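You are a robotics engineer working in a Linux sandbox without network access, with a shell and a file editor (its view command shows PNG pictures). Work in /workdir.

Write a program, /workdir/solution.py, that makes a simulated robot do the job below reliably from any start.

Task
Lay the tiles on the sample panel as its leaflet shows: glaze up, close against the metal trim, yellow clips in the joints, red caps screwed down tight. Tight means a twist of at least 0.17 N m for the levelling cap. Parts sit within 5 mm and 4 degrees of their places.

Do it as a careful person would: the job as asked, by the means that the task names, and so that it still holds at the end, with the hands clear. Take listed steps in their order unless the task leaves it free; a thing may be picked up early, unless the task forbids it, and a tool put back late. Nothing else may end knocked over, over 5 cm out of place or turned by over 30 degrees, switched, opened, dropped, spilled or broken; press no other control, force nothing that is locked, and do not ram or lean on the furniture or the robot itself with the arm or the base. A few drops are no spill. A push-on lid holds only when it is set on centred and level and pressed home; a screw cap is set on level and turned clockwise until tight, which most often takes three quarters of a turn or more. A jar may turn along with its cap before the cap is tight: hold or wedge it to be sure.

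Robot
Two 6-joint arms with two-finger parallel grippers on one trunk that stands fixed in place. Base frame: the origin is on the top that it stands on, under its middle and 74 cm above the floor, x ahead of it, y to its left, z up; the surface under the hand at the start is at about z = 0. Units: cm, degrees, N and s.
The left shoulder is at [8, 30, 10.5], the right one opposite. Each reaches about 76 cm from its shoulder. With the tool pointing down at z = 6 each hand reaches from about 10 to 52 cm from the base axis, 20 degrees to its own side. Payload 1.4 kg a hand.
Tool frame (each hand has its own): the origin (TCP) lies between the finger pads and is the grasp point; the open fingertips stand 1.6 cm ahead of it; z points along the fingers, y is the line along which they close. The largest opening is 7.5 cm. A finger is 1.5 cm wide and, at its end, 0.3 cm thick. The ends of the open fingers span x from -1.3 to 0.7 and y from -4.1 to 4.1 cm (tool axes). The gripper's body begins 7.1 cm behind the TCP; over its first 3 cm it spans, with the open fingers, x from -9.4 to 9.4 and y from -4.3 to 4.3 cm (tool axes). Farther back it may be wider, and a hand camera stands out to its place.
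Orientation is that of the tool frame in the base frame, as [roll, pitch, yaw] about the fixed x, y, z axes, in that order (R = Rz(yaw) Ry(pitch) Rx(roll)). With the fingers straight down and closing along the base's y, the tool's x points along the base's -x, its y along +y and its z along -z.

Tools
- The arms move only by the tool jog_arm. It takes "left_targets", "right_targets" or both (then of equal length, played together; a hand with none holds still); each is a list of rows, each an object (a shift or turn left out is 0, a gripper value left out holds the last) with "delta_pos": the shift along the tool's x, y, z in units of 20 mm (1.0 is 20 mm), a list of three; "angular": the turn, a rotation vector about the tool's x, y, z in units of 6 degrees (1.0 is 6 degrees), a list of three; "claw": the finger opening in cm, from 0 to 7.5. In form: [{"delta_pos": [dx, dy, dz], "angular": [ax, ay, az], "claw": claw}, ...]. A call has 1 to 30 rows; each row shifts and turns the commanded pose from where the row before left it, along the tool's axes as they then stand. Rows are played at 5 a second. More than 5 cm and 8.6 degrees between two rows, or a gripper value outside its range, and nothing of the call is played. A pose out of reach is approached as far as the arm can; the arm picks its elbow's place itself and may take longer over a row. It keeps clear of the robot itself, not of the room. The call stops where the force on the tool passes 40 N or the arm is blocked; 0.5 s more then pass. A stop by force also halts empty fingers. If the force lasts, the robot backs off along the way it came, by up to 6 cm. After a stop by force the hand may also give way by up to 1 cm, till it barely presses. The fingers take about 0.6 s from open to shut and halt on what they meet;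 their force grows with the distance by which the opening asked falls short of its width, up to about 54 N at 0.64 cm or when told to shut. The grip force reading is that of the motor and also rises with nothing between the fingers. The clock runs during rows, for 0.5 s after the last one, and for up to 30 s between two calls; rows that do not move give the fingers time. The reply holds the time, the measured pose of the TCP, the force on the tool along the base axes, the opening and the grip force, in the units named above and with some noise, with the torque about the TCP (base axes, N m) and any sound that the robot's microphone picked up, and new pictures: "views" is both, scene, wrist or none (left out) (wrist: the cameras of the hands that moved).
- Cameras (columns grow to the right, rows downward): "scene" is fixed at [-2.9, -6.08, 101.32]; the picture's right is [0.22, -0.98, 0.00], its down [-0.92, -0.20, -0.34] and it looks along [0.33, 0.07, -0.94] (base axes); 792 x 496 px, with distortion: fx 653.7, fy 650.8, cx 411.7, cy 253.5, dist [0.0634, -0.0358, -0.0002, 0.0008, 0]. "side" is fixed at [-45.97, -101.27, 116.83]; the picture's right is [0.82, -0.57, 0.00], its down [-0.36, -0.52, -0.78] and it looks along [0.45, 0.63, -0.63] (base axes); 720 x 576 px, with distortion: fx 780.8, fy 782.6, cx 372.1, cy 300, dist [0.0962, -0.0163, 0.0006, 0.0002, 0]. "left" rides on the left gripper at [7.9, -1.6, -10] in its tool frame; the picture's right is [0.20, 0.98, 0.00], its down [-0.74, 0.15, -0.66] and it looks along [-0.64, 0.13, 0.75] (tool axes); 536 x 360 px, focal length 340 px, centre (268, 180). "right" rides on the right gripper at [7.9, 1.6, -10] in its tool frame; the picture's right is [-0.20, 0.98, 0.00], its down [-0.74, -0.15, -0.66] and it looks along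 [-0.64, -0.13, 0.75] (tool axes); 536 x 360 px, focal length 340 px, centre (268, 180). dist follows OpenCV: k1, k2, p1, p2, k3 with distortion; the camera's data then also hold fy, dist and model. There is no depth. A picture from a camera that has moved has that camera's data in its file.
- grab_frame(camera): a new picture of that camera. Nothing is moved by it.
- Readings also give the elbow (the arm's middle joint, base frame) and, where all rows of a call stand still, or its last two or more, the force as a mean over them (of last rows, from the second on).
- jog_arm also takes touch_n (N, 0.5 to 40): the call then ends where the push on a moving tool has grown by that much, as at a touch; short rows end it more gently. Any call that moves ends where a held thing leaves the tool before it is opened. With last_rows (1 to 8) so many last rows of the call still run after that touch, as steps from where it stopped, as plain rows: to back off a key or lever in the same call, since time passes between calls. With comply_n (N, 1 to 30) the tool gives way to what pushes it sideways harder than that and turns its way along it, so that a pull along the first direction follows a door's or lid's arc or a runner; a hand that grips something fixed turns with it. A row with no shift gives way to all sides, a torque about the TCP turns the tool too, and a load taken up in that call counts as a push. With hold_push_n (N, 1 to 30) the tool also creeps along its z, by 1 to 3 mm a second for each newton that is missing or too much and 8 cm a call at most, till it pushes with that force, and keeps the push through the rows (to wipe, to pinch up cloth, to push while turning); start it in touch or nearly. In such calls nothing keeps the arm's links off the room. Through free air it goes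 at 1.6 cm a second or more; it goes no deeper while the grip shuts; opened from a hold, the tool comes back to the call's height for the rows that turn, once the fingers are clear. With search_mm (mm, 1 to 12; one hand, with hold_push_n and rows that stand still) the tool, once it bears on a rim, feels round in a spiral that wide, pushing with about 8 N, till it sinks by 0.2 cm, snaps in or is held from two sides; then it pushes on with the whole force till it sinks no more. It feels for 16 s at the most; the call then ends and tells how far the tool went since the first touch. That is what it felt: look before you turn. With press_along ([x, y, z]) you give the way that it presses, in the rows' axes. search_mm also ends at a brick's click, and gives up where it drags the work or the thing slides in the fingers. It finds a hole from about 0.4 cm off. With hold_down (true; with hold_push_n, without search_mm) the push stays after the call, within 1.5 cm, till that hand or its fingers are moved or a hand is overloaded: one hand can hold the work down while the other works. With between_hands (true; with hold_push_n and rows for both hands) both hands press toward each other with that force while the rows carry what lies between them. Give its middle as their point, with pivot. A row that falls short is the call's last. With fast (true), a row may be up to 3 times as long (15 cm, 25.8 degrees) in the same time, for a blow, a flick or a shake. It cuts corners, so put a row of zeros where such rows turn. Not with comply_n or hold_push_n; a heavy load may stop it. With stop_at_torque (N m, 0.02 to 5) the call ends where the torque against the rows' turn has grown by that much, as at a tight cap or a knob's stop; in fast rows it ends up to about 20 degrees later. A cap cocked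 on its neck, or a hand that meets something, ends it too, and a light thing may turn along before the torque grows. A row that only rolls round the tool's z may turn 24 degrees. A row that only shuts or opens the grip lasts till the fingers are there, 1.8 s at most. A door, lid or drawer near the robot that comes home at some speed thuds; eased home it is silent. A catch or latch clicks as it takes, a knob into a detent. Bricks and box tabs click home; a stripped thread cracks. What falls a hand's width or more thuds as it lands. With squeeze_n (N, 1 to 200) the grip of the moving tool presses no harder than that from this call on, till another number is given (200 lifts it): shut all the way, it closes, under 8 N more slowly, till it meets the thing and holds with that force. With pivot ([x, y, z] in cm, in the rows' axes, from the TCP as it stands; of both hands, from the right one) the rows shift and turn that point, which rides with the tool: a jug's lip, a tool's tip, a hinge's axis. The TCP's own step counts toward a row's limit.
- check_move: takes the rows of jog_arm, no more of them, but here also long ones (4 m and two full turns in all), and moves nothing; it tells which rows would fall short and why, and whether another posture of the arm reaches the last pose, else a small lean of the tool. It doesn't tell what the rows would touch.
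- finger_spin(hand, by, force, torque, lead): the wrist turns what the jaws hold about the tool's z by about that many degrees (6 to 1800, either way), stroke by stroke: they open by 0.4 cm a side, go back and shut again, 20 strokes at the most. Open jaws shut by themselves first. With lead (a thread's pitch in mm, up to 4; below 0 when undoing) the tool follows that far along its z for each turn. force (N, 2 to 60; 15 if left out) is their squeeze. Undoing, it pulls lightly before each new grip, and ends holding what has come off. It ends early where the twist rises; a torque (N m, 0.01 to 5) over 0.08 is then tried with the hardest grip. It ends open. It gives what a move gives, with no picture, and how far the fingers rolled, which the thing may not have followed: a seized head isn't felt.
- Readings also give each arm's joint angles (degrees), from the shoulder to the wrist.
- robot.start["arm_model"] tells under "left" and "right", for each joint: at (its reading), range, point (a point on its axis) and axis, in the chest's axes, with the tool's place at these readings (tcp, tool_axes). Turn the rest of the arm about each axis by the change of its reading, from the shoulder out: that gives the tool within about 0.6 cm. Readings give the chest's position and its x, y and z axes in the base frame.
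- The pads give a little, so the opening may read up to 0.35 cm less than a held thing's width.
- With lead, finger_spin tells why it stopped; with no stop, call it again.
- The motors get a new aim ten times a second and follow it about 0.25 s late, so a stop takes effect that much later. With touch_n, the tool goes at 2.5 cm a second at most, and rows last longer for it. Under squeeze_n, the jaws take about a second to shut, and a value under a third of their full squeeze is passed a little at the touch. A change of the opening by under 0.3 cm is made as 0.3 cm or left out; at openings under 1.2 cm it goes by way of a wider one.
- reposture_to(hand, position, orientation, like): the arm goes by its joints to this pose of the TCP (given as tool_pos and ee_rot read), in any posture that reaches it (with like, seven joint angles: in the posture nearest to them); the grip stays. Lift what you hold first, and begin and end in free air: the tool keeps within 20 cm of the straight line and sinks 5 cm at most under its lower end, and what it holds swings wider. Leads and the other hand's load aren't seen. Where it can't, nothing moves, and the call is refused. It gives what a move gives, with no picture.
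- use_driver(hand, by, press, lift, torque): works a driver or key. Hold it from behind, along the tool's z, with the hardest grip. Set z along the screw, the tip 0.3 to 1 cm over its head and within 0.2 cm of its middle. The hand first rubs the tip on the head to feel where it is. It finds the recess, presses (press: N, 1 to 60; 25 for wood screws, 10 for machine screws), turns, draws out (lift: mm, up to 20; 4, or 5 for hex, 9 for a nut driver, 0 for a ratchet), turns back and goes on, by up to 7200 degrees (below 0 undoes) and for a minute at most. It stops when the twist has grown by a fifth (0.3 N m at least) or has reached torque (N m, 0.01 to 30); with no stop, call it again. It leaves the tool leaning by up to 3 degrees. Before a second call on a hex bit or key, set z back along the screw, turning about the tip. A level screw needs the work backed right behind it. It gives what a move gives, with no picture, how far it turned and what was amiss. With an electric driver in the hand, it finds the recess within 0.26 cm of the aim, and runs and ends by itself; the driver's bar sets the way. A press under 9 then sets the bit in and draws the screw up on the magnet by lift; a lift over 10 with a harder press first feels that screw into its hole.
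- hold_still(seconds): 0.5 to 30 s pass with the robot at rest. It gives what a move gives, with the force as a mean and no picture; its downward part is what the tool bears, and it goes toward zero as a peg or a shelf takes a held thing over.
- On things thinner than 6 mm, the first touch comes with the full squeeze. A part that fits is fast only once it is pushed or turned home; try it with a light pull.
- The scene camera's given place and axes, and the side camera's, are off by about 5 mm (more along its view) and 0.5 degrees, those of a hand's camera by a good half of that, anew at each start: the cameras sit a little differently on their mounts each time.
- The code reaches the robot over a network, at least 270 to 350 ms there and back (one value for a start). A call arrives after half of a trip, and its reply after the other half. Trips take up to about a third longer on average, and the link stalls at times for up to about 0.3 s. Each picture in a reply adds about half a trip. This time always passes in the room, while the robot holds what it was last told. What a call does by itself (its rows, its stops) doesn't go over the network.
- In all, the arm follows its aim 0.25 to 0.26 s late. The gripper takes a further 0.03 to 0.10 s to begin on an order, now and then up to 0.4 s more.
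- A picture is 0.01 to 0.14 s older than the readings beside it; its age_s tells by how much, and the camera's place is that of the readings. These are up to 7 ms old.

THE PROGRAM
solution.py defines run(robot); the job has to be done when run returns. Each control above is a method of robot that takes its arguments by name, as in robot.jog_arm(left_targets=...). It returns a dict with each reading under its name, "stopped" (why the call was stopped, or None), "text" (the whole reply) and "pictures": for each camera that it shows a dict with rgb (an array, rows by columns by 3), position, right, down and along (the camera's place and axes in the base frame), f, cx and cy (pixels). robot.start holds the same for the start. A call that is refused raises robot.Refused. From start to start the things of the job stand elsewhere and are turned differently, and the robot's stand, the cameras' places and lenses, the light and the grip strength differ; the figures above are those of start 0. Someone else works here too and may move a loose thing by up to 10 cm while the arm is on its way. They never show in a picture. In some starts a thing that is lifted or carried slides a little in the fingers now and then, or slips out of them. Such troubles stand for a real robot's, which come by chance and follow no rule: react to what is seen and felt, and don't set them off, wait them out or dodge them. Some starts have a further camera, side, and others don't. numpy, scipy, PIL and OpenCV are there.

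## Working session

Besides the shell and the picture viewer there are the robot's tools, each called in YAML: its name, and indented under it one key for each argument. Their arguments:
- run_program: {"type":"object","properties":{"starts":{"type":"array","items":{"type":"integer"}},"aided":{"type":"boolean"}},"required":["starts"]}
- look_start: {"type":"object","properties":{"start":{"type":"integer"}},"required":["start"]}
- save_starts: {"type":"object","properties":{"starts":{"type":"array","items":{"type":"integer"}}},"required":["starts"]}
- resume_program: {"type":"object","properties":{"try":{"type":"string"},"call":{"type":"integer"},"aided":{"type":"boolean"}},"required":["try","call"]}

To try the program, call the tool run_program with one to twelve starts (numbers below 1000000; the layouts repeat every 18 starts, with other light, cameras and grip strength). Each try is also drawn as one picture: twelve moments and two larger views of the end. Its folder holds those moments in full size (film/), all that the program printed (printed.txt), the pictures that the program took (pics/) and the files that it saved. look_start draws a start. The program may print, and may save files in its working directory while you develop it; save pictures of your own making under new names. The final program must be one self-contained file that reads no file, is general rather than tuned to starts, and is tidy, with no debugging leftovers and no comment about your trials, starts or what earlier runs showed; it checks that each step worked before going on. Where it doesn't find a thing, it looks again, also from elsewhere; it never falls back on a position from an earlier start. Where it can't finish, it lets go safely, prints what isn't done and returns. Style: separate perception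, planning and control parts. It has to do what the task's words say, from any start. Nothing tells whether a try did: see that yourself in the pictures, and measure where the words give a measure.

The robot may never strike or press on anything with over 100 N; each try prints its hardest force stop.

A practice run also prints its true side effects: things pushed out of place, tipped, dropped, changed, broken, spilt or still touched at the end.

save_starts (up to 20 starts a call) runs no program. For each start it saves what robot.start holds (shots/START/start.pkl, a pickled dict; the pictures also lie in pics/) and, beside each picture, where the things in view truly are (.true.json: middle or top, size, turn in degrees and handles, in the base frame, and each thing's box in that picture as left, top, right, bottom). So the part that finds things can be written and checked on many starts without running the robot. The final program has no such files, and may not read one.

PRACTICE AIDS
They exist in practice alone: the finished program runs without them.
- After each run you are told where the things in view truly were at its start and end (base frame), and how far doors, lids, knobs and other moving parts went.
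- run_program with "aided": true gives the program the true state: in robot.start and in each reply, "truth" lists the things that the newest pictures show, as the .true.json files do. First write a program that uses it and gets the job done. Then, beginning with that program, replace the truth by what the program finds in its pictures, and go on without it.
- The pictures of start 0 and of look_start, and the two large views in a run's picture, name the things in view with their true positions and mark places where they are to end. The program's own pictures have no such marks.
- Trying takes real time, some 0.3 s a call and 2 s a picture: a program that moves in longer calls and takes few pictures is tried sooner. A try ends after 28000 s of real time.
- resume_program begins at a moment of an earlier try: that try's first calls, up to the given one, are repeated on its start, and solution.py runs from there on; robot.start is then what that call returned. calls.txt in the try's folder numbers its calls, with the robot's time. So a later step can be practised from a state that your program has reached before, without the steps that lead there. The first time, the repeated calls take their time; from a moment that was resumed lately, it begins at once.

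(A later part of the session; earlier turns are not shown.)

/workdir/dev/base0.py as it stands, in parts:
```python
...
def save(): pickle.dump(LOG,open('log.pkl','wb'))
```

run_program:
  starts: [1031,1032,1033,1034,1035,1036,1037,1038,1039,1040,1041,1042]

```text
start 1031: the program ran to its end; ended at 1285 s after 602 calls; force stops 0; side effects: none; picture: runs/045_start1031/film.png
truly, at the start (base frame, cm): tile sample panel middle [38.5, 9.5, 2.7], turned -90.0 degrees; green brick tile middle [46.0, 37.0, 2.2], turned -90.0 degrees; white brick tile middle [46.0, -18.0, 2.2], turned -90.0 degrees; white brick tile middle [37.8, -18.0, 2.2], turned -90.0 degrees; green brick tile middle [37.8, 37.0, 2.2], turned -90.0 degrees; green brick tile middle [29.6, 37.0, 2.2], turned -90.0 degrees; white brick tile middle [29.6, -18.0, 2.2], turned -90.0 degrees; levelling clip middle [21.8, 37.2, 2.9], turned -19.0 degrees; levelling clip middle [17.3, 30.0, 2.4], turned 121.0 degrees; levelling clip middle [17.0, 22.1, 2.3], turned -35.0 degrees; levelling clip middle [19.9, 15.7, 2.9], turned -55.0 degrees; levelling cap middle [10.8, 8.6, 1.5], turned -11.0 degrees; levelling cap middle [11.9, -3.1, 1.5], turned -44.0 degrees; levelling cap middle [20.0, -14.1, 2.4], turned 39.0 degrees; levelling cap middle [23.0, -21.0, 2.4], turned -13.0 degrees; tile sample kit board middle [34.5, 9.5, 0.9], turned -90.0 degrees
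truly, at the end (base frame, cm): tile sample panel middle [38.6, 9.5, 2.7], turned -90.0 degrees; green brick tile middle [44.7, 17.2, 3.9], turned -90.0 degrees; white brick tile middle [44.6, 2.2, 3.9], turned -89.0 degrees; white brick tile middle [34.1, 1.8, 3.9], turned -89.0 degrees; green brick tile middle [34.1, 17.2, 3.9], turned -90.0 degrees; green brick tile middle [39.4, 2.1, 3.9], turned -88.0 degrees; white brick tile middle [39.5, 17.2, 3.9], turned -89.0 degrees; levelling clip middle [36.8, -1.2, 5.1], turned -91.0 degrees; levelling clip middle [42.1, 20.2, 5.1], turned 88.0 degrees; levelling clip middle [36.9, 14.2, 5.1], turned -93.0 degrees; levelling clip middle [41.9, 4.8, 5.1], turned -91.0 degrees; levelling cap middle [42.1, 20.2, 5.8], turned -57.0 degrees; levelling cap middle [36.9, 14.2, 5.8], turned 30.0 degrees; levelling cap middle [41.9, 4.8, 5.8], turned 57.0 degrees; levelling cap middle [36.8, -1.2, 5.8], turned -17.0 degrees; brown mailer right inner wall middle [10.3, 80.9, 0.2], turned to 0.0 degrees (shut 90.0, open 0.0)
truly, parts that move: brown mailer right inner wall turns from 90 (shut) to 0 (open) degrees: 0 at the start, 0 to 0 on the way, 0 at the end
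All tiles, clips and caps are in place.

start 1032: the program ran to its end; ended at 1399 s after 646 calls; force stops 0; side effects: none; picture: runs/045_start1032/film.png
truly, at the start (base frame, cm): tile sample panel middle [38.5, 4.5, 2.7], turned -90.0 degrees; green brick tile middle [46.0, 32.0, 2.2], turned -90.0 degrees; white brick tile middle [46.0, -23.0, 2.2], turned -90.0 degrees; white brick tile middle [37.8, -23.0, 2.2], turned -90.0 degrees; green brick tile middle [37.8, 32.0, 2.2], turned -90.0 degrees; green brick tile middle [29.6, 32.0, 2.2], turned -90.0 degrees; white brick tile middle [29.6, -23.0, 2.2], turned -90.0 degrees; levelling clip middle [17.6, 33.9, 2.5], turned -38.0 degrees; levelling clip middle [20.6, 28.9, 2.9], turned 79.0 degrees; levelling clip middle [20.4, 15.4, 2.9], turned -173.0 degrees; levelling clip middle [12.8, 9.9, 2.0], turned -179.0 degrees; levelling cap middle [23.0, 0.5, 2.4], turned -90.0 degrees; levelling cap middle [11.0, -0.9, 1.5], turned 111.0 degrees; levelling cap middle [18.0, -12.3, 2.0], turned -90.0 degrees; levelling cap middle [20.5, -23.1, 2.4], turned -122.0 degrees; tile sample kit board middle [34.5, 4.5, 0.9], turned -90.0 degrees
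truly, at the end (base frame, cm): tile sample panel middle [38.6, 4.6, 2.7], turned -90.0 degrees; green brick tile middle [44.7, 12.2, 3.9], turned -90.0 degrees; white brick tile middle [44.6, -2.8, 3.9], turned -89.0 degrees; white brick tile middle [39.4, 12.2, 3.9], turned -89.0 degrees; green brick tile middle [34.0, 12.2, 3.9], turned -90.0 degrees; green brick tile middle [39.4, -2.9, 3.9], turned -88.0 degrees; white brick tile middle [34.0, -3.2, 3.9], turned -90.0 degrees; levelling clip middle [36.8, 9.2, 5.1], turned -93.0 degrees; levelling clip middle [42.1, 15.2, 5.1], turned -92.0 degrees; levelling clip middle [41.9, -0.1, 5.1], turned 89.0 degrees; levelling clip middle [36.8, -6.2, 5.1], turned 89.0 degrees; levelling cap middle [42.1, 15.2, 5.8], turned -150.0 degrees; levelling cap middle [36.8, 9.2, 5.8], turned 82.0 degrees; levelling cap middle [41.9, -0.1, 5.8], turned -69.0 degrees; levelling cap middle [36.8, -6.2, 5.8], turned -164.0 degrees; wax tin middle [23.0, 68.5, 1.0], turned -90.0 degrees
Setback: the white tile of row 2, left cannot be reached for a push.
Setback: the clip is not where it was.
All tiles, clips and caps are in place.

start 1033: the program ran to its end; ended at 1389 s after 662 calls; force stops 0; side effects: none; picture: runs/045_start1033/film.png
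truly, at the start (base frame, cm): tile sample panel middle [38.5, 9.5, 2.7], turned -90.0 degrees; green brick tile middle [46.0, 37.0, 2.2], turned -90.0 degrees; white brick tile middle [46.0, -18.0, 2.2], turned -90.0 degrees; white brick tile middle [37.8, -18.0, 2.2], turned -90.0 degrees; green brick tile middle [37.8, 37.0, 2.2], turned -90.0 degrees; green brick tile middle [29.6, 37.0, 2.2], turned -90.0 degrees; white brick tile middle [29.6, -18.0, 2.2], turned -90.0 degrees; levelling clip middle [18.6, 32.4, 2.7], turned 128.0 degrees; levelling clip middle [23.0, 27.5, 2.9], turned -90.0 degrees; levelling clip middle [21.9, 20.7, 2.9], turned -123.0 degrees; levelling clip middle [24.5, 12.3, 2.9], turned -96.0 degrees; levelling cap middle [23.1, 2.3, 2.4], turned 73.0 degrees; levelling cap middle [12.4, -2.0, 1.5], turned -56.0 degrees; levelling cap middle [11.9, -11.5, 1.5], turned -15.0 degrees; levelling cap middle [23.4, -19.3, 2.4], turned 18.0 degrees; tile sample kit board middle [34.5, 9.5, 0.9], turned -90.0 degrees
truly, at the end (base frame, cm): tile sample panel middle [38.7, 9.6, 2.7], turned -90.0 degrees; green brick tile middle [44.7, 17.2, 3.9], turned -90.0 degrees; white brick tile middle [44.6, 2.2, 3.9], turned -90.0 degrees; white brick tile middle [34.1, 2.0, 3.9], turned -90.0 degrees; green brick tile middle [34.1, 17.2, 3.9], turned -90.0 degrees; green brick tile middle [39.4, 2.2, 3.9], turned -88.0 degrees; white brick tile middle [39.5, 17.2, 3.9], turned -89.0 degrees; levelling clip middle [36.9, 14.2, 5.1], turned 87.0 degrees; levelling clip middle [42.1, 20.2, 5.1], turned -92.0 degrees; levelling clip middle [42.0, 4.9, 5.1], turned 89.0 degrees; levelling clip middle [36.9, -1.1, 5.1], turned -93.0 degrees;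 levelling cap middle [36.9, 14.2, 5.8], turned 29.0 degrees; levelling cap middle [42.1, 20.2, 5.8], turned -109.0 degrees; levelling cap middle [42.0, 4.9, 5.8], turned -2.0 degrees; levelling cap middle [36.9, -1.1, 5.8], turned -3.0 degrees; wax tin middle [23.0, 73.5, 1.0], turned -90.0 degrees
All tiles, clips and caps are in place.

start 1034: the program ran to its end; ended at 1458 s after 636 calls; force stops 0; side effects: none; picture: runs/045_start1034/film.png
truly, at the start (base frame, cm): tile sample panel middle [38.5, -0.5, 2.7], turned -90.0 degrees; green brick tile middle [46.0, 27.0, 2.2], turned -90.0 degrees; white brick tile middle [46.0, -28.0, 2.2], turned -90.0 degrees; white brick tile middle [37.8, -28.0, 2.2], turned -90.0 degrees; green brick tile middle [37.8, 27.0, 2.2], turned -90.0 degrees; green brick tile middle [29.6, 27.0, 2.2], turned -90.0 degrees; white brick tile middle [29.6, -28.0, 2.2], turned -90.0 degrees; levelling clip middle [13.6, 21.8, 2.0], turned 143.0 degrees; levelling clip middle [24.4, 13.9, 2.9], turned 31.0 degrees; levelling clip middle [14.4, 11.5, 2.0], turned -116.0 degrees; levelling clip middle [13.1, -1.5, 2.0], turned -34.0 degrees; levelling cap middle [20.3, -4.2, 2.4], turned -171.0 degrees; levelling cap middle [20.4, -12.7, 2.4], turned -40.0 degrees; levelling cap middle [20.1, -24.7, 2.4], turned 38.0 degrees; levelling cap middle [23.0, -35.8, 2.4], turned 150.0 degrees; tile sample kit board middle [34.5, -0.5, 0.9], turned -90.0 degrees
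truly, at the end (base frame, cm): tile sample panel middle [38.7, -0.5, 2.7], turned -90.0 degrees; green brick tile middle [44.7, 7.2, 3.9], turned -90.0 degrees; white brick tile middle [44.6, -8.1, 3.9], turned -89.0 degrees; white brick tile middle [39.5, 7.2, 3.9], turned -89.0 degrees; green brick tile middle [34.2, 7.2, 3.9], turned -90.0 degrees; green brick tile middle [39.3, -8.0, 3.9], turned -89.0 degrees; white brick tile middle [34.0, -7.9, 3.9], turned -89.0 degrees; levelling clip middle [36.9, 4.2, 5.1], turned -93.0 degrees; levelling clip middle [42.1, 10.2, 5.1], turned -92.0 degrees; levelling clip middle [41.9, -5.1, 5.1], turned -91.0 degrees; levelling cap middle [36.9, 4.2, 5.8], turned 180.0 degrees; levelling cap middle [42.1, 10.2, 5.8], turned -21.0 degrees; levelling cap middle [41.9, -5.1, 5.8], turned -5.0 degrees; levelling cap middle [36.7, -11.2, 5.8], turned 108.0 degrees; brown mailer right inner wall middle [10.3, 70.9, 0.2], turned to 0.0 degrees (shut 90.0, open 0.0); brown mailer right wall top middle [10.3, 74.2, 0.2], turned to 0.0 degrees (shut 90.0, open 0.0)
truly, parts that move: brown mailer right inner wall turns from 90 (shut) to 0 (open) degrees: 0 at the start, 0 to 0 on the way, 0 at the end; brown mailer right wall top turns from 90 (shut) to 0 (open) degrees: 0 at the start, 0 to 0 on the way, 0 at the end
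All tiles, clips and caps are in place.

start 1035: the program ran to its end; ended at 1636 s after 752 calls; force stops 0; side effects: none; picture: runs/045_start1035/film.png
truly, at the start (base frame, cm): tile sample panel middle [38.5, 9.5, 2.7], turned -90.0 degrees; green brick tile middle [46.0, 37.0, 2.2], turned -90.0 degrees; white brick tile middle [46.0, -18.0, 2.2], turned -90.0 degrees; white brick tile middle [37.8, -18.0, 2.2], turned -90.0 degrees; green brick tile middle [37.8, 37.0, 2.2], turned -90.0 degrees; green brick tile middle [29.6, 37.0, 2.2], turned -90.0 degrees; white brick tile middle [29.6, -18.0, 2.2], turned -90.0 degrees; levelling clip middle [20.2, 35.3, 2.9], turned 102.0 degrees; levelling clip middle [17.2, 26.7, 2.3], turned -68.0 degrees; levelling clip middle [18.1, 20.4, 2.5], turned -94.0 degrees; levelling clip middle [16.0, 13.2, 0.9], turned 170.0 degrees; levelling cap middle [23.0, 5.5, 2.4], turned -90.0 degrees; levelling cap middle [19.6, -1.9, 2.4], turned 50.0 degrees; levelling cap middle [21.7, -9.2, 2.4], turned 126.0 degrees; levelling cap middle [20.2, -16.3, 2.4], turned 107.0 degrees; tile sample kit board middle [34.5, 9.5, 0.9], turned -90.0 degrees
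truly, at the end (base frame, cm): tile sample panel middle [38.7, 9.5, 2.7], turned -90.0 degrees; green brick tile middle [44.7, 17.2, 3.9], turned -90.0 degrees; white brick tile middle [44.6, 2.2, 3.9], turned -89.0 degrees; white brick tile middle [34.1, 1.9, 3.9], turned -90.0 degrees; green brick tile middle [34.1, 17.2, 3.9], turned -89.0 degrees; green brick tile middle [39.3, 2.1, 3.9], turned -88.0 degrees; white brick tile middle [39.4, 17.2, 3.9], turned -89.0 degrees; levelling clip middle [42.0, 20.2, 5.1], turned -92.0 degrees; levelling clip middle [36.8, 14.2, 5.1], turned -93.0 degrees; levelling clip middle [41.9, 4.9, 5.1], turned -91.0 degrees; levelling clip middle [36.8, -1.1, 5.1], turned 88.0 degrees; levelling cap middle [36.8, 14.2, 5.8], turned -134.0 degrees; levelling cap middle [42.0, 20.2, 5.8], turned 61.0 degrees; levelling cap middle [41.9, 4.9, 5.8], turned 119.0 degrees; levelling cap middle [36.8, -1.1, 5.8], turned 85.0 degrees; wax tin middle [23.0, 73.5, 1.0], turned -90.0 degrees
Setback: the left arm stopped: stopped in row 6 (left hand): the held thing left the tool; the commanded pose is now the measured one.
Setback: the fingers miss the white tile.
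Setback: the left arm stopped: stopped in row 9 (left hand): the held thing left the tool; the commanded pose is now the measured one.
Setback: a pose is out of the left arm's reach.
Setback: the left arm stopped: a pose is out of reach.
All tiles, clips and caps are in place.

start 1036: the program ran to its end; ended at 1496 s after 694 calls; force stops 0; side effects: none; picture: runs/045_start1036/film.png
truly, at the start (base frame, cm): tile sample panel middle [38.5, 4.5, 2.7], turned -90.0 degrees; green brick tile middle [46.0, 32.0, 2.2], turned -90.0 degrees; white brick tile middle [46.0, -23.0, 2.2], turned -90.0 degrees; white brick tile middle [37.8, -23.0, 2.2], turned -90.0 degrees; green brick tile middle [37.8, 32.0, 2.2], turned -90.0 degrees; green brick tile middle [29.6, 32.0, 2.2], turned -90.0 degrees; white brick tile middle [29.6, -23.0, 2.2], turned -90.0 degrees; levelling clip middle [22.4, 32.9, 2.9], turned 25.0 degrees; levelling clip middle [23.0, 22.5, 2.9], turned -90.0 degrees; levelling clip middle [24.6, 12.2, 2.9], turned 4.0 degrees; levelling clip middle [18.0, 8.4, 2.5], turned 103.0 degrees; levelling cap middle [24.7, 2.8, 2.4], turned -137.0 degrees; levelling cap middle [10.8, 2.0, 1.5], turned 105.0 degrees; levelling cap middle [23.9, -9.9, 2.4], turned -153.0 degrees; levelling cap middle [13.5, -9.5, 1.5], turned -127.0 degrees; tile sample kit board middle [34.5, 4.5, 0.9], turned -90.0 degrees
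truly, at the end (base frame, cm): tile sample panel middle [38.7, 4.5, 2.7], turned -90.0 degrees; green brick tile middle [44.7, 12.2, 3.9], turned -90.0 degrees; white brick tile middle [44.5, -3.0, 3.9], turned -89.0 degrees; white brick tile middle [39.4, 12.2, 3.9], turned -89.0 degrees; green brick tile middle [34.0, 12.2, 3.9], turned -90.0 degrees; green brick tile middle [39.3, -2.9, 3.9], turned -87.0 degrees; white brick tile middle [34.0, -2.9, 3.9], turned -89.0 degrees; levelling clip middle [42.1, 15.2, 5.1], turned -92.0 degrees; levelling clip middle [36.8, 9.2, 5.1], turned -93.0 degrees; levelling clip middle [41.9, -0.1, 5.1], turned -91.0 degrees; levelling clip middle [36.8, -6.1, 5.1], turned 88.0 degrees; levelling cap middle [36.8, 9.2, 5.8], turned 153.0 degrees; levelling cap middle [42.1, 15.2, 5.8], turned 61.0 degrees; levelling cap middle [41.9, -0.1, 5.8], turned -151.0 degrees; levelling cap middle [36.8, -6.1, 5.8], turned 175.0 degrees; wax tin middle [23.0, 68.5, 1.0], turned -90.0 degrees
Setback: the white tile of row 3, right does not come to its place.
Setback: a white tile lies where no hand can take it.
All tiles, clips and caps are in place.

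start 1037: the program ran to its end; ended at 1369 s after 628 calls; force stops 0; side effects: none; picture: runs/045_start1037/film.png
truly, at the start (base frame, cm): tile sample panel middle [38.5, 9.5, 2.7], turned -90.0 degrees; green brick tile middle [46.0, 37.0, 2.2], turned -90.0 degrees; white brick tile middle [46.0, -18.0, 2.2], turned -90.0 degrees; white brick tile middle [37.8, -18.0, 2.2], turned -90.0 degrees; green brick tile middle [37.8, 37.0, 2.2], turned -90.0 degrees; green brick tile middle [29.6, 37.0, 2.2], turned -90.0 degrees; white brick tile middle [29.6, -18.0, 2.2], turned -90.0 degrees; levelling clip middle [23.2, 27.9, 2.9], turned -4.0 degrees; levelling clip middle [9.3, 13.7, 2.0], turned 147.0 degrees; levelling clip middle [23.0, 21.5, 2.9], turned -90.0 degrees; levelling clip middle [15.8, 14.3, 2.0], turned -57.0 degrees; levelling cap middle [11.8, 4.3, 1.5], turned -145.0 degrees; levelling cap middle [25.1, -2.3, 2.4], turned -177.0 degrees; levelling cap middle [9.8, -3.0, 1.5], turned -18.0 degrees; levelling cap middle [18.2, -19.4, 2.0], turned -93.0 degrees; tile sample kit board middle [34.5, 9.5, 0.9], turned -90.0 degrees
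truly, at the end (base frame, cm): tile sample panel middle [38.6, 9.6, 2.7], turned -90.0 degrees; green brick tile middle [44.7, 17.2, 3.9], turned -90.0 degrees; white brick tile middle [44.5, 2.2, 3.9], turned -89.0 degrees; white brick tile middle [33.9, 2.0, 3.9], turned -89.0 degrees; green brick tile middle [34.2, 17.2, 3.9], turned -90.0 degrees; green brick tile middle [39.3, 2.1, 3.9], turned -87.0 degrees; white brick tile middle [39.5, 17.2, 3.9], turned -88.0 degrees; levelling clip middle [42.1, 20.2, 5.1], turned -92.0 degrees; levelling clip middle [41.8, 5.0, 5.1], turned 89.0 degrees; levelling clip middle [36.9, 14.2, 5.1], turned -93.0 degrees; levelling clip middle [36.8, -1.1, 5.1], turned -92.0 degrees; levelling cap middle [36.9, 14.2, 5.8], turned 151.0 degrees; levelling cap middle [41.8, 5.0, 5.8], turned 178.0 degrees; levelling cap middle [42.1, 20.2, 5.8], turned 17.0 degrees; levelling cap middle [36.8, -1.1, 5.8], turned 177.0 degrees; wax tin middle [23.0, 73.5, 1.0], turned -90.0 degrees
All tiles, clips and caps are in place.

start 1038: the program ran to its end; ended at 1399 s after 633 calls; force stops 0; side effects: none; picture: runs/045_start1038/film.png
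truly, at the start (base frame, cm): tile sample panel middle [38.5, 9.5, 2.7], turned -90.0 degrees; green brick tile middle [46.0, 37.0, 2.2], turned -90.0 degrees; white brick tile middle [46.0, -18.0, 2.2], turned -90.0 degrees; white brick tile middle [37.8, -18.0, 2.2], turned -90.0 degrees; green brick tile middle [37.8, 37.0, 2.2], turned -90.0 degrees; green brick tile middle [29.6, 37.0, 2.2], turned -90.0 degrees; white brick tile middle [29.6, -18.0, 2.2], turned -90.0 degrees; levelling clip middle [18.0, 32.0, 2.5], turned -68.0 degrees; levelling clip middle [18.3, 26.6, 2.6], turned -57.0 degrees; levelling clip middle [25.2, 24.6, 2.9], turned 89.0 degrees; levelling clip middle [24.2, 12.5, 2.9], turned -146.0 degrees; levelling cap middle [14.5, 10.1, 1.5], turned 85.0 degrees; levelling cap middle [23.0, -1.5, 2.4], turned -90.0 degrees; levelling cap middle [13.6, 0.4, 1.5], turned -73.0 degrees; levelling cap middle [19.8, -18.1, 2.4], turned -127.0 degrees; tile sample kit board middle [34.5, 9.5, 0.9], turned -90.0 degrees
truly, at the end (base frame, cm): tile sample panel middle [38.7, 9.5, 2.7], turned -90.0 degrees; green brick tile middle [44.7, 17.2, 3.9], turned -90.0 degrees; white brick tile middle [44.6, 2.0, 3.9], turned -90.0 degrees; white brick tile middle [34.1, 2.1, 3.9], turned -89.0 degrees; green brick tile middle [34.0, 17.2, 3.9], turned -90.0 degrees; green brick tile middle [39.4, 2.1, 3.9], turned -88.0 degrees; white brick tile middle [39.5, 17.2, 3.9], turned -89.0 degrees; levelling clip middle [36.8, -1.1, 5.1], turned 87.0 degrees; levelling clip middle [36.9, 14.2, 5.1], turned -93.0 degrees; levelling clip middle [42.1, 20.2, 5.1], turned 88.0 degrees; levelling clip middle [42.0, 4.9, 5.1], turned 88.0 degrees; levelling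 cap middle [42.1, 20.2, 5.8], turned 74.0 degrees; levelling cap middle [36.9, 14.2, 5.8], turned -76.0 degrees; levelling cap middle [42.0, 4.9, 5.8], turned -54.0 degrees; levelling cap middle [36.8, -1.1, 5.8], turned 165.0 degrees; wax tin middle [23.0, 73.5, 1.0], turned -90.0 degrees
Setback: the clip cannot be laid as it is held.
All tiles, clips and caps are in place.

start 1039: the program ran to its end; ended at 1286 s after 608 calls; force stops 0; side effects: none; picture: runs/045_start1039/film.png
truly, at the start (base frame, cm): tile sample panel middle [38.5, 19.5, 2.7], turned -90.0 degrees; green brick tile middle [46.0, 47.0, 2.2], turned -90.0 degrees; white brick tile middle [46.0, -8.0, 2.2], turned -90.0 degrees; white brick tile middle [37.8, -8.0, 2.2], turned -90.0 degrees; green brick tile middle [37.8, 47.0, 2.2], turned -90.0 degrees; green brick tile middle [29.6, 47.0, 2.2], turned -90.0 degrees; white brick tile middle [29.6, -8.0, 2.2], turned -90.0 degrees; levelling clip middle [21.7, 47.8, 2.9], turned 6.0 degrees; levelling clip middle [23.0, 42.1, 2.9], turned 43.0 degrees; levelling clip middle [23.0, 36.0, 2.9], turned 176.0 degrees; levelling clip middle [25.3, 25.8, 2.9], turned -18.0 degrees; levelling cap middle [23.0, 17.6, 2.4], turned 151.0 degrees; levelling cap middle [20.0, 9.0, 2.4], turned 171.0 degrees; levelling cap middle [13.9, 4.9, 1.5], turned 118.0 degrees; levelling cap middle [8.0, -6.6, 1.5], turned 152.0 degrees; wax tin middle [23.0, 83.5, 1.0], turned -90.0 degrees
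truly, at the end (base frame, cm): tile sample panel middle [38.7, 19.5, 2.7], turned -90.0 degrees; green brick tile middle [44.7, 27.2, 3.9], turned -90.0 degrees; white brick tile middle [34.1, 12.1, 3.9], turned -89.0 degrees; white brick tile middle [39.5, 27.2, 3.9], turned -88.0 degrees; green brick tile middle [39.4, 12.1, 3.9], turned -88.0 degrees; green brick tile middle [34.1, 27.2, 3.9], turned -90.0 degrees; white brick tile middle [44.6, 12.2, 3.9], turned -89.0 degrees; levelling clip middle [36.9, 8.9, 5.1], turned -93.0 degrees; levelling clip middle [42.1, 30.2, 5.1], turned -92.0 degrees; levelling clip middle [36.9, 24.2, 5.1], turned 87.0 degrees; levelling clip middle [42.0, 14.9, 5.1], turned -92.0 degrees; levelling cap middle [42.0, 14.9, 5.8], turned -128.0 degrees; levelling cap middle [42.1, 30.2, 5.8], turned 175.0 degrees; levelling cap middle [36.9, 24.2, 5.8], turned 156.0 degrees; levelling cap middle [36.9, 8.9, 5.8], turned 20.0 degrees; wax tin middle [23.0, 83.5, 1.0], turned -90.0 degrees
All tiles, clips and caps are in place.

start 1040: the program ran to its end; ended at 1552 s after 697 calls; force stops 0; side effects: none; picture: runs/045_start1040/film.png
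truly, at the start (base frame, cm): tile sample panel middle [38.7, 12.0, 2.7], turned -90.0 degrees; green brick tile middle [46.1, 39.5, 2.2], turned -90.0 degrees; white brick tile middle [46.3, -15.5, 2.2], turned -90.0 degrees; white brick tile middle [38.1, -15.5, 2.2], turned -90.0 degrees; green brick tile middle [37.9, 39.5, 2.2], turned -90.0 degrees; green brick tile middle [29.7, 39.5, 2.2], turned -90.0 degrees; white brick tile middle [29.9, -15.5, 2.2], turned -90.0 degrees; levelling clip middle [18.6, 39.8, 2.6], turned -135.0 degrees; levelling clip middle [22.6, 27.1, 2.9], turned 127.0 degrees; levelling clip middle [13.3, 19.0, 2.0], turned -156.0 degrees; levelling clip middle [19.8, 16.1, 2.9], turned -149.0 degrees; levelling cap middle [24.2, 6.0, 2.4], turned 121.0 degrees; levelling cap middle [8.2, 6.0, 1.5], turned -31.0 degrees; levelling cap middle [23.3, -6.0, 2.4], turned -90.0 degrees; levelling cap middle [22.5, -20.8, 2.4], turned -55.0 degrees; tile sample kit board middle [34.7, 12.0, 0.9], turned -90.0 degrees
truly, at the end (base frame, cm): tile sample panel middle [38.9, 12.1, 2.7], turned -90.0 degrees; green brick tile middle [44.9, 19.7, 3.9], turned -90.0 degrees; white brick tile middle [44.8, 4.6, 3.9], turned -89.0 degrees; white brick tile middle [34.3, 4.4, 3.9], turned -89.0 degrees; green brick tile middle [34.3, 19.7, 3.9], turned -90.0 degrees; green brick tile middle [39.6, 4.7, 3.9], turned -87.0 degrees; white brick tile middle [39.6, 19.7, 3.9], turned -89.0 degrees; levelling clip middle [37.0, 1.4, 5.1], turned 88.0 degrees; levelling clip middle [42.3, 22.7, 5.1], turned 88.0 degrees; levelling clip middle [42.1, 7.4, 5.1], turned 89.0 degrees; levelling clip middle [37.0, 16.7, 5.1], turned 87.0 degrees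; levelling cap middle [42.3, 22.7, 5.8], turned 96.0 degrees; levelling cap middle [37.0, 16.7, 5.8], turned -31.0 degrees; levelling cap middle [42.1, 7.4, 5.8], turned -94.0 degrees; levelling cap middle [37.0, 1.4, 5.8], turned -42.0 degrees; wax tin middle [23.0, 73.5, 1.0], turned -90.0 degrees
Setback: a pose is out of the left arm's reach.
Setback: the clip of row 2, right stands beside its lane.
All tiles, clips and caps are in place.

start 1041: the program ran to its end; ended at 1369 s after 630 calls; force stops 0; side effects: none; picture: runs/045_start1041/film.png
truly, at the start (base frame, cm): tile sample panel middle [38.5, 9.5, 2.7], turned -90.0 degrees; green brick tile middle [46.0, 37.0, 2.2], turned -90.0 degrees; white brick tile middle [46.0, -18.0, 2.2], turned -90.0 degrees; white brick tile middle [37.8, -18.0, 2.2], turned -90.0 degrees; green brick tile middle [37.8, 37.0, 2.2], turned -90.0 degrees; green brick tile middle [29.6, 37.0, 2.2], turned -90.0 degrees; white brick tile middle [29.6, -18.0, 2.2], turned -90.0 degrees; levelling clip middle [20.3, 37.6, 2.9], turned 51.0 degrees; levelling clip middle [22.1, 28.9, 2.9], turned 127.0 degrees; levelling clip middle [23.5, 23.3, 2.9], turned 51.0 degrees; levelling clip middle [15.2, 23.3, 2.0], turned 62.0 degrees; levelling cap middle [21.3, 4.5, 2.4], turned -96.0 degrees; levelling cap middle [11.0, 4.3, 1.5], turned -87.0 degrees; levelling cap middle [23.0, -8.5, 2.4], turned -90.0 degrees; levelling cap middle [9.5, -8.3, 1.5], turned -171.0 degrees; tile sample kit board middle [34.5, 9.5, 0.9], turned -90.0 degrees
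truly, at the end (base frame, cm): tile sample panel middle [38.7, 9.5, 2.7], turned -90.0 degrees; green brick tile middle [44.7, 17.2, 3.9], turned -90.0 degrees; white brick tile middle [44.6, 2.1, 3.9], turned -89.0 degrees; white brick tile middle [34.2, 2.1, 3.9], turned -89.0 degrees; green brick tile middle [34.1, 17.2, 3.9], turned -89.0 degrees; green brick tile middle [39.4, 2.1, 3.9], turned -88.0 degrees; white brick tile middle [39.5, 17.2, 3.9], turned -89.0 degrees; levelling clip middle [42.1, 20.2, 5.1], turned -92.0 degrees; levelling clip middle [42.0, 4.9, 5.1], turned 89.0 degrees; levelling clip middle [36.9, -1.1, 5.1], turned -93.0 degrees; levelling clip middle [36.8, 14.2, 5.1], turned 87.0 degrees; levelling cap middle [42.1, 20.2, 5.8], turned -145.0 degrees; levelling cap middle [42.0, 4.9, 5.8], turned -70.0 degrees; levelling cap middle [36.9, -1.1, 5.8], turned -90.0 degrees; levelling cap middle [36.8, 14.2, 5.8], turned -153.0 degrees; wax tin middle [23.0, 73.5, 1.0], turned -90.0 degrees
Setback: the left arm stopped: stopped in row 6 (left hand): the held thing left the tool; the commanded pose is now the measured one.
All tiles, clips and caps are in place.

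start 1042: the program ran to its end; ended at 1347 s after 625 calls; force stops 0; side effects: none; picture: runs/045_start1042/film.png
truly, at the start (base frame, cm): tile sample panel middle [38.5, 9.5, 2.7], turned -90.0 degrees; green brick tile middle [46.0, 37.0, 2.2], turned -90.0 degrees; white brick tile middle [46.0, -18.0, 2.2], turned -90.0 degrees; white brick tile middle [37.8, -18.0, 2.2], turned -90.0 degrees; green brick tile middle [37.8, 37.0, 2.2], turned -90.0 degrees; green brick tile middle [29.6, 37.0, 2.2], turned -90.0 degrees; white brick tile middle [29.6, -18.0, 2.2], turned -90.0 degrees; levelling clip middle [23.0, 33.5, 2.9], turned -90.0 degrees; levelling clip middle [17.7, 27.5, 2.5], turned -47.0 degrees; levelling clip middle [13.0, 15.5, 2.0], turned 174.0 degrees; levelling clip middle [21.0, 12.3, 2.9], turned -127.0 degrees; levelling cap middle [14.9, -0.1, 1.5], turned 176.0 degrees; levelling cap middle [24.4, -0.3, 2.4], turned 8.0 degrees; levelling cap middle [11.5, 5.9, 1.5], turned 0.0 degrees; levelling cap middle [11.7, -6.2, 1.5], turned 111.0 degrees; tile sample kit board middle [34.5, 9.5, 0.9], turned -90.0 degrees
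truly, at the end (base frame, cm): tile sample panel middle [38.6, 9.5, 2.7], turned -90.0 degrees; green brick tile middle [44.7, 17.2, 3.9], turned -90.0 degrees; white brick tile middle [44.6, 2.2, 3.9], turned -90.0 degrees; white brick tile middle [34.1, 2.0, 3.9], turned -90.0 degrees; green brick tile middle [34.1, 17.2, 3.9], turned -90.0 degrees; green brick tile middle [39.4, 2.1, 3.9], turned -88.0 degrees; white brick tile middle [39.4, 17.2, 3.9], turned -89.0 degrees; levelling clip middle [42.0, 20.2, 5.1], turned 88.0 degrees; levelling clip middle [36.8, 14.2, 5.1], turned -93.0 degrees; levelling clip middle [42.0, 4.9, 5.1], turned 88.0 degrees; levelling cap middle [36.8, -1.1, 5.8], turned 112.0 degrees; levelling cap middle [36.8, 14.2, 5.8], turned 25.0 degrees; levelling cap middle [42.0, 4.9, 5.8], turned 19.0 degrees; levelling cap middle [42.0, 20.2, 5.8], turned -152.0 degrees; wax tin middle [23.0, 73.5, 1.0], turned -90.0 degrees; brown mailer right inner wall middle [10.3, 80.9, 0.2], turned to 0.0 degrees (shut 90.0, open 0.0)
truly, parts that move: brown mailer right inner wall turns from 90 (shut) to 0 (open) degrees: 0 at the start, 0 to 0 on the way, 0 at the end
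All tiles, clips and caps are in place.
```

```bash
cd /workdir && cat dev/endcheck.py && cat > /tmp/e45.txt <<'E'
1031|38.6 9.5|44.7 17.2 -90,34.1 17.2 -90,39.4 2.1 -88|44.6 2.2 -89,34.1 1.8 -89,39.5 17.2 -89|36.8 -1.2 -91,42.1 20.2 88,36.9 14.2 -93,41.9 4.8 -91
1032|38.6 4.6|44.7 12.2 -90,34.0 12.2 -90,39.4 -2.9 -88|44.6 -2.8 -89,39.4 12.2 -89,34.0 -3.2 -90|36.8 9.2 -93,42.1 15.2 -92,41.9 -0.1 89,36.8 -6.2 89
1033|38.7 9.6|44.7 17.2 -90,34.1 17.2 -90,39.4 2.2 -88|44.6 2.2 -90,34.1 2.0 -90,39.5 17.2 -89|36.9 14.2 87,42.1 20.2 -92,42.0 4.9 89,36.9 -1.1 -93
1034|38.7 -0.5|44.7 7.2 -90,34.2 7.2 -90,39.3 -8.0 -89|44.6 -8.1 -89,39.5 7.2 -89,34.0 -7.9 -89|36.9 4.2 -93,42.1 10.2 -92,41.9 -5.1 -91
1035|38.7 9.5|44.7 17.2 -90,34.1 17.2 -89,39.3 2.1 -88|44.6 2.2 -89,34.1 1.9 -90,39.4 17.2 -89|42.0 20.2 -92,36.8 14.2 -93,41.9 4.9 -91,36.8 -1.1 88
1036|38.7 4.5|44.7 12.2 -90,34.0 12.2 -90,39.3 -2.9 -87|44.5 -3.0 -89,39.4 12.2 -89,34.0 -2.9 -89|42.1 15.2 -92,36.8 9.2 -93,41.9 -0.1 -91,36.8 -6.1 88
1037|38.6 9.6|44.7 17.2 -90,34.2 17.2 -90,39.3 2.1 -87|44.5 2.2 -89,33.9 2.0 -89,39.5 17.2 -88|42.1 20.2 -92,41.8 5.0 89,36.9 14.2 -93,36.8 -1.1 -92
1038|38.7 9.5|44.7 17.2 -90,34.0 17.2 -90,39.4 2.1 -88|44.6 2.0 -90,34.1 2.1 -89,39.5 17.2 -89|36.8 -1.1 87,36.9 14.2 -93,42.1 20.2 88,42.0 4.9 88
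1039|38.7 19.5|44.7 27.2 -90,39.4 12.1 -88,34.1 27.2 -90|34.1 12.1 -89,39.5 27.2 -88,44.6 12.2 -89|36.9 8.9 -93,42.1 30.2 -92,36.9 24.2 87,42.0 14.9 -92
1040|38.9 12.1|44.9 19.7 -90,34.3 19.7 -90,39.6 4.7 -87|44.8 4.6 -89,34.3 4.4 -89,39.6 19.7 -89|37.0 1.4 88,42.3 22.7 88,42.1 7.4 89,37.0 16.7 87
1041|38.7 9.5|44.7 17.2 -90,34.1 17.2 -89,39.4 2.1 -88|44.6 2.1 -89,34.2 2.1 -89,39.5 17.2 -89|42.1 20.2 -92,42.0 4.9 89,36.9 -1.1 -93,36.8 14.2 87
1042|38.6 9.5|44.7 17.2 -90,34.1 17.2 -90,39.4 2.1 -88|44.6 2.2 -90,34.1 2.0 -90,39.4 17.2 -89|42.0 20.2 88,36.8 14.2 -93,42.0 4.9 88
E
python dev/endcheck.py /tmp/e45.txt; ls runs/045_start1034 runs/045_start1034/film
```

```text
import sys,numpy as np
# one line a try: start | panel | g,... | w,... | clips | caps(x y z)
G=np.array([(6.04,7.72),(0.74,-7.58),(-4.56,7.72)]);W=np.array([(6.04,-7.58),(0.74,7.72),(-4.56,-7.58)])
C=np.array([(3.39,10.7),(3.39,-4.6),(-1.91,4.7),(-1.91,-10.6)])
for l in open(sys.argv[1]):
    s,p,*gs=l.split('|');p=np.array(p.split(),float);o=s
    for name,g,N in zip(('green','white','clip'),gs,(G,W,C)):
        a=np.array([x.split() for x in g.split(',')],float);d=np.linalg.norm(a[:,None,:2]-p-N,axis=2)
        assert sorted(d.argmin(1))==list(range(len(N)))
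        o+=' %s %.1f mm %d deg '%(name,10*d.min(1).max(),np.abs((a[:,2]+180)%180-90).max())
    print(o)
1031 green 1.9 mm 2 deg  white 2.8 mm 1 deg  clip 2.1 mm 3 deg 
1032 green 1.3 mm 2 deg  white 2.2 mm 1 deg  clip 2.3 mm 3 deg 
1033 green 1.8 mm 2 deg  white 2.3 mm 1 deg  clip 1.5 mm 3 deg 
runs/045_start1034:
calls.txt
film
film.png
pics
printed.txt
solution.py

runs/045_start1034/film:
00_0s.png
01_39s.png
02_93s.png
03_134s.png
04_228s.png
05_322s.png
06_504s.png
07_705s.png
08_873s.png
09_1022s.png
10_1258s.png
11_1458s.pngTraceback (most recent call last):
  File "/workdir/dev/endcheck.py", line 9, in <module>
    assert sorted(d.argmin(1))==list(range(len(N)))
           ^^^^^^^^^^^^^^^^^^^^^^^^^^^^^^^^^^^^^^^^
AssertionError
```

View /workdir/runs/045_start1034/film.png

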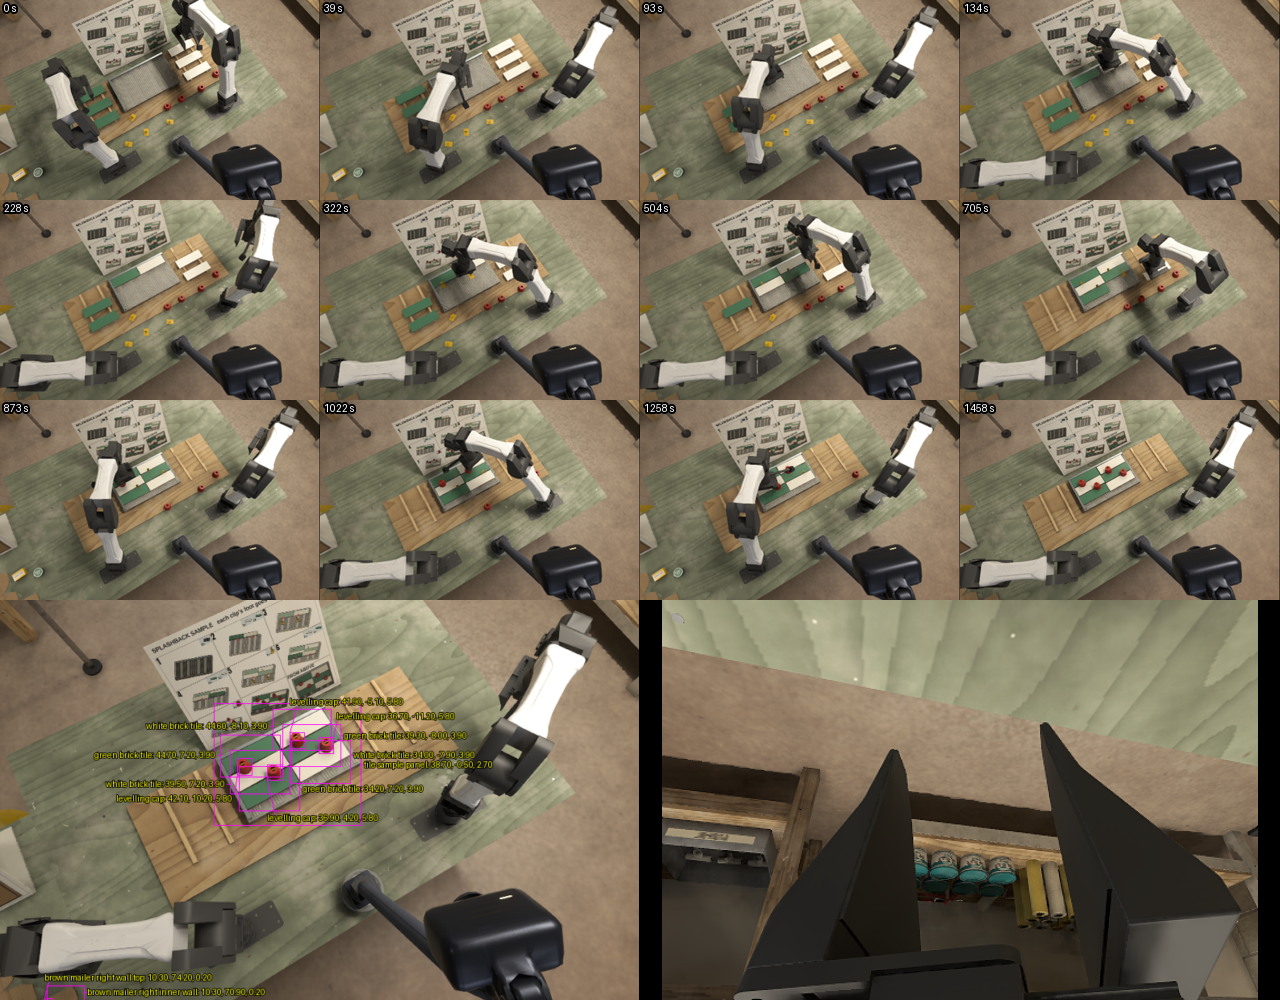

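View /workdir/runs/045_start1042/film.png

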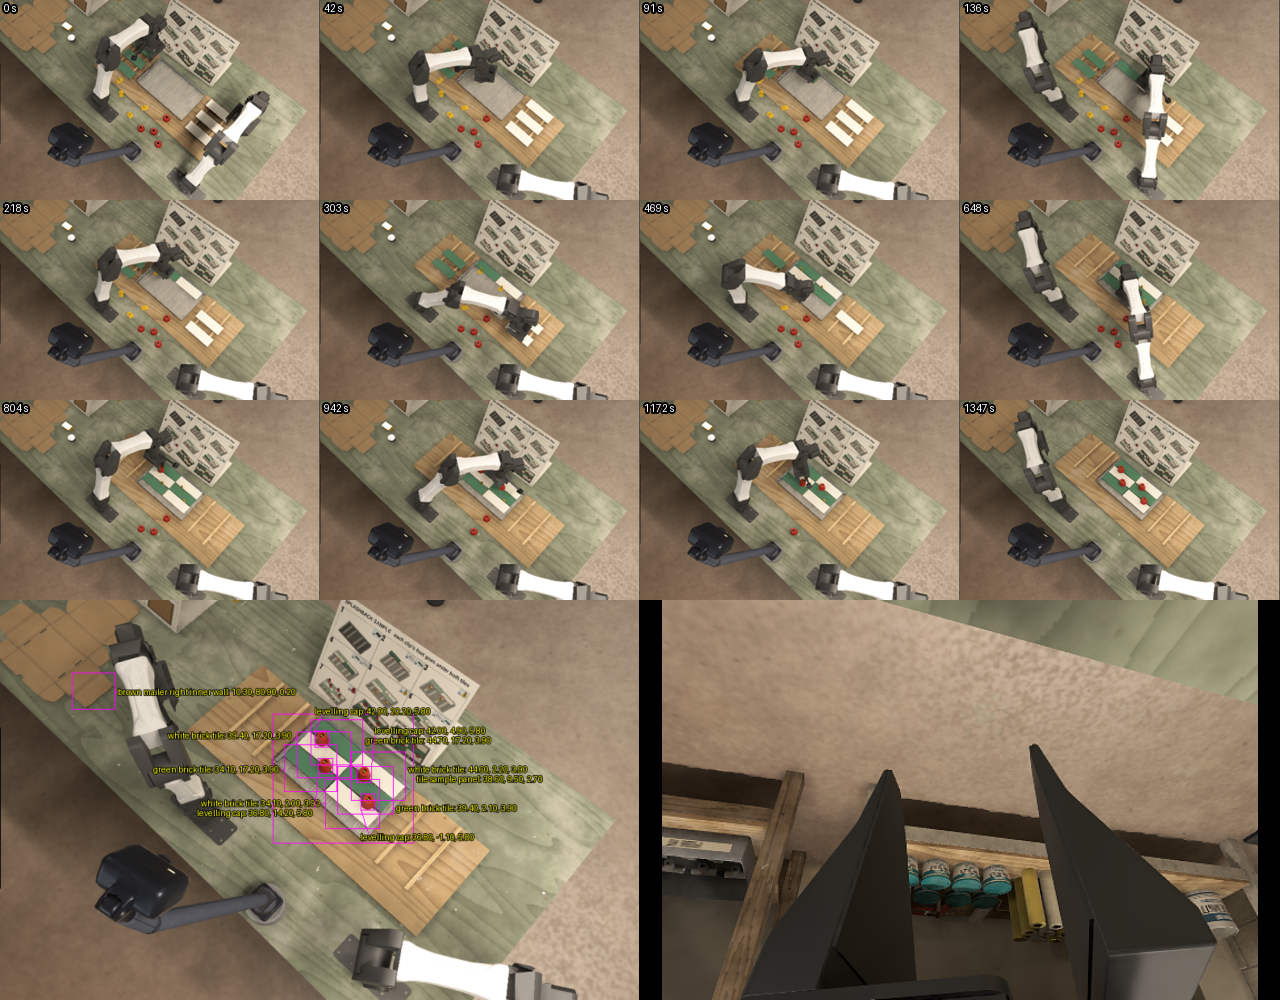

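```bash
cd /workdir && sed -i 's/assert sorted(d.argmin(1))==list(range(len(N)))/assert len(set(d.argmin(1)))==len(a);name+="(%d)"%len(a)/' dev/endcheck.py && python dev/endcheck.py /tmp/e45.txt; for s in 1034 1042; do ls runs/045_start$s/pics/*.png | sort -V | tail -4; done
python - <<'E'
import glob,re
from PIL import Image
ims=[]
for s in (1034,1042):
    f=sorted(glob.glob(f'/workdir/runs/045_start{s}/pics/*.png'),key=lambda p:int(re.findall(r'(\d+)_',p.split('/')[-1])[0]))
    f=[p for p in f if 'scene' not in p and 'side' not in p]
    ims+=[Image.open(p).convert('RGB') for p in (f[-4],f[-2],f[-1])]
w,h=ims[0].size
m=Image.new('RGB',(3*w,2*h))
for i,im in enumerate(ims):m.paste(im,(i%3*w,i//3*h))
m.save('/workdir/dev/last45.png')
E
```

```text
1031 green(3) 1.9 mm 2 deg  white(3) 2.8 mm 1 deg  clip(4) 2.1 mm 3 deg 
1032 green(3) 1.3 mm 2 deg  white(3) 2.2 mm 1 deg  clip(4) 2.3 mm 3 deg 
1033 green(3) 1.8 mm 2 deg  white(3) 2.3 mm 1 deg  clip(4) 1.5 mm 3 deg 
1034 green(3) 1.6 mm 1 deg  white(3) 2.3 mm 1 deg  clip(3) 1.9 mm 3 deg 
1035 green(3) 2.3 mm 2 deg  white(3) 3.1 mm 1 deg  clip(4) 1.9 mm 3 deg 
1036 green(3) 2.3 mm 3 deg  white(3) 2.5 mm 1 deg  clip(4) 1.9 mm 3 deg 
1037 green(3) 2.0 mm 3 deg  white(3) 2.3 mm 2 deg  clip(4) 2.3 mm 3 deg 
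1038 green(3) 1.8 mm 2 deg  white(3) 1.8 mm 1 deg  clip(4) 1.1 mm 3 deg 
1039 green(3) 1.8 mm 2 deg  white(3) 3.1 mm 2 deg  clip(4) 1.1 mm 3 deg 
1040 green(3) 1.8 mm 3 deg  white(3) 1.6 mm 1 deg  clip(4) 2.1 mm 3 deg 
1041 green(3) 1.8 mm 2 deg  white(3) 2.3 mm 1 deg  clip(4) 1.1 mm 3 deg 
1042 green(3) 1.9 mm 2 deg  white(3) 2.8 mm 1 deg  clip(3) 1.1 mm 3 deg 
runs/045_start1034/pics/634_right.png
runs/045_start1034/pics/636_right.png
runs/045_start1034/pics/645_right.png
runs/045_start1034/pics/691_right.png
runs/045_start1042/pics/628_right.png
runs/045_start1042/pics/630_right.png
runs/045_start1042/pics/639_right.png
runs/045_start1042/pics/680_right.png
```

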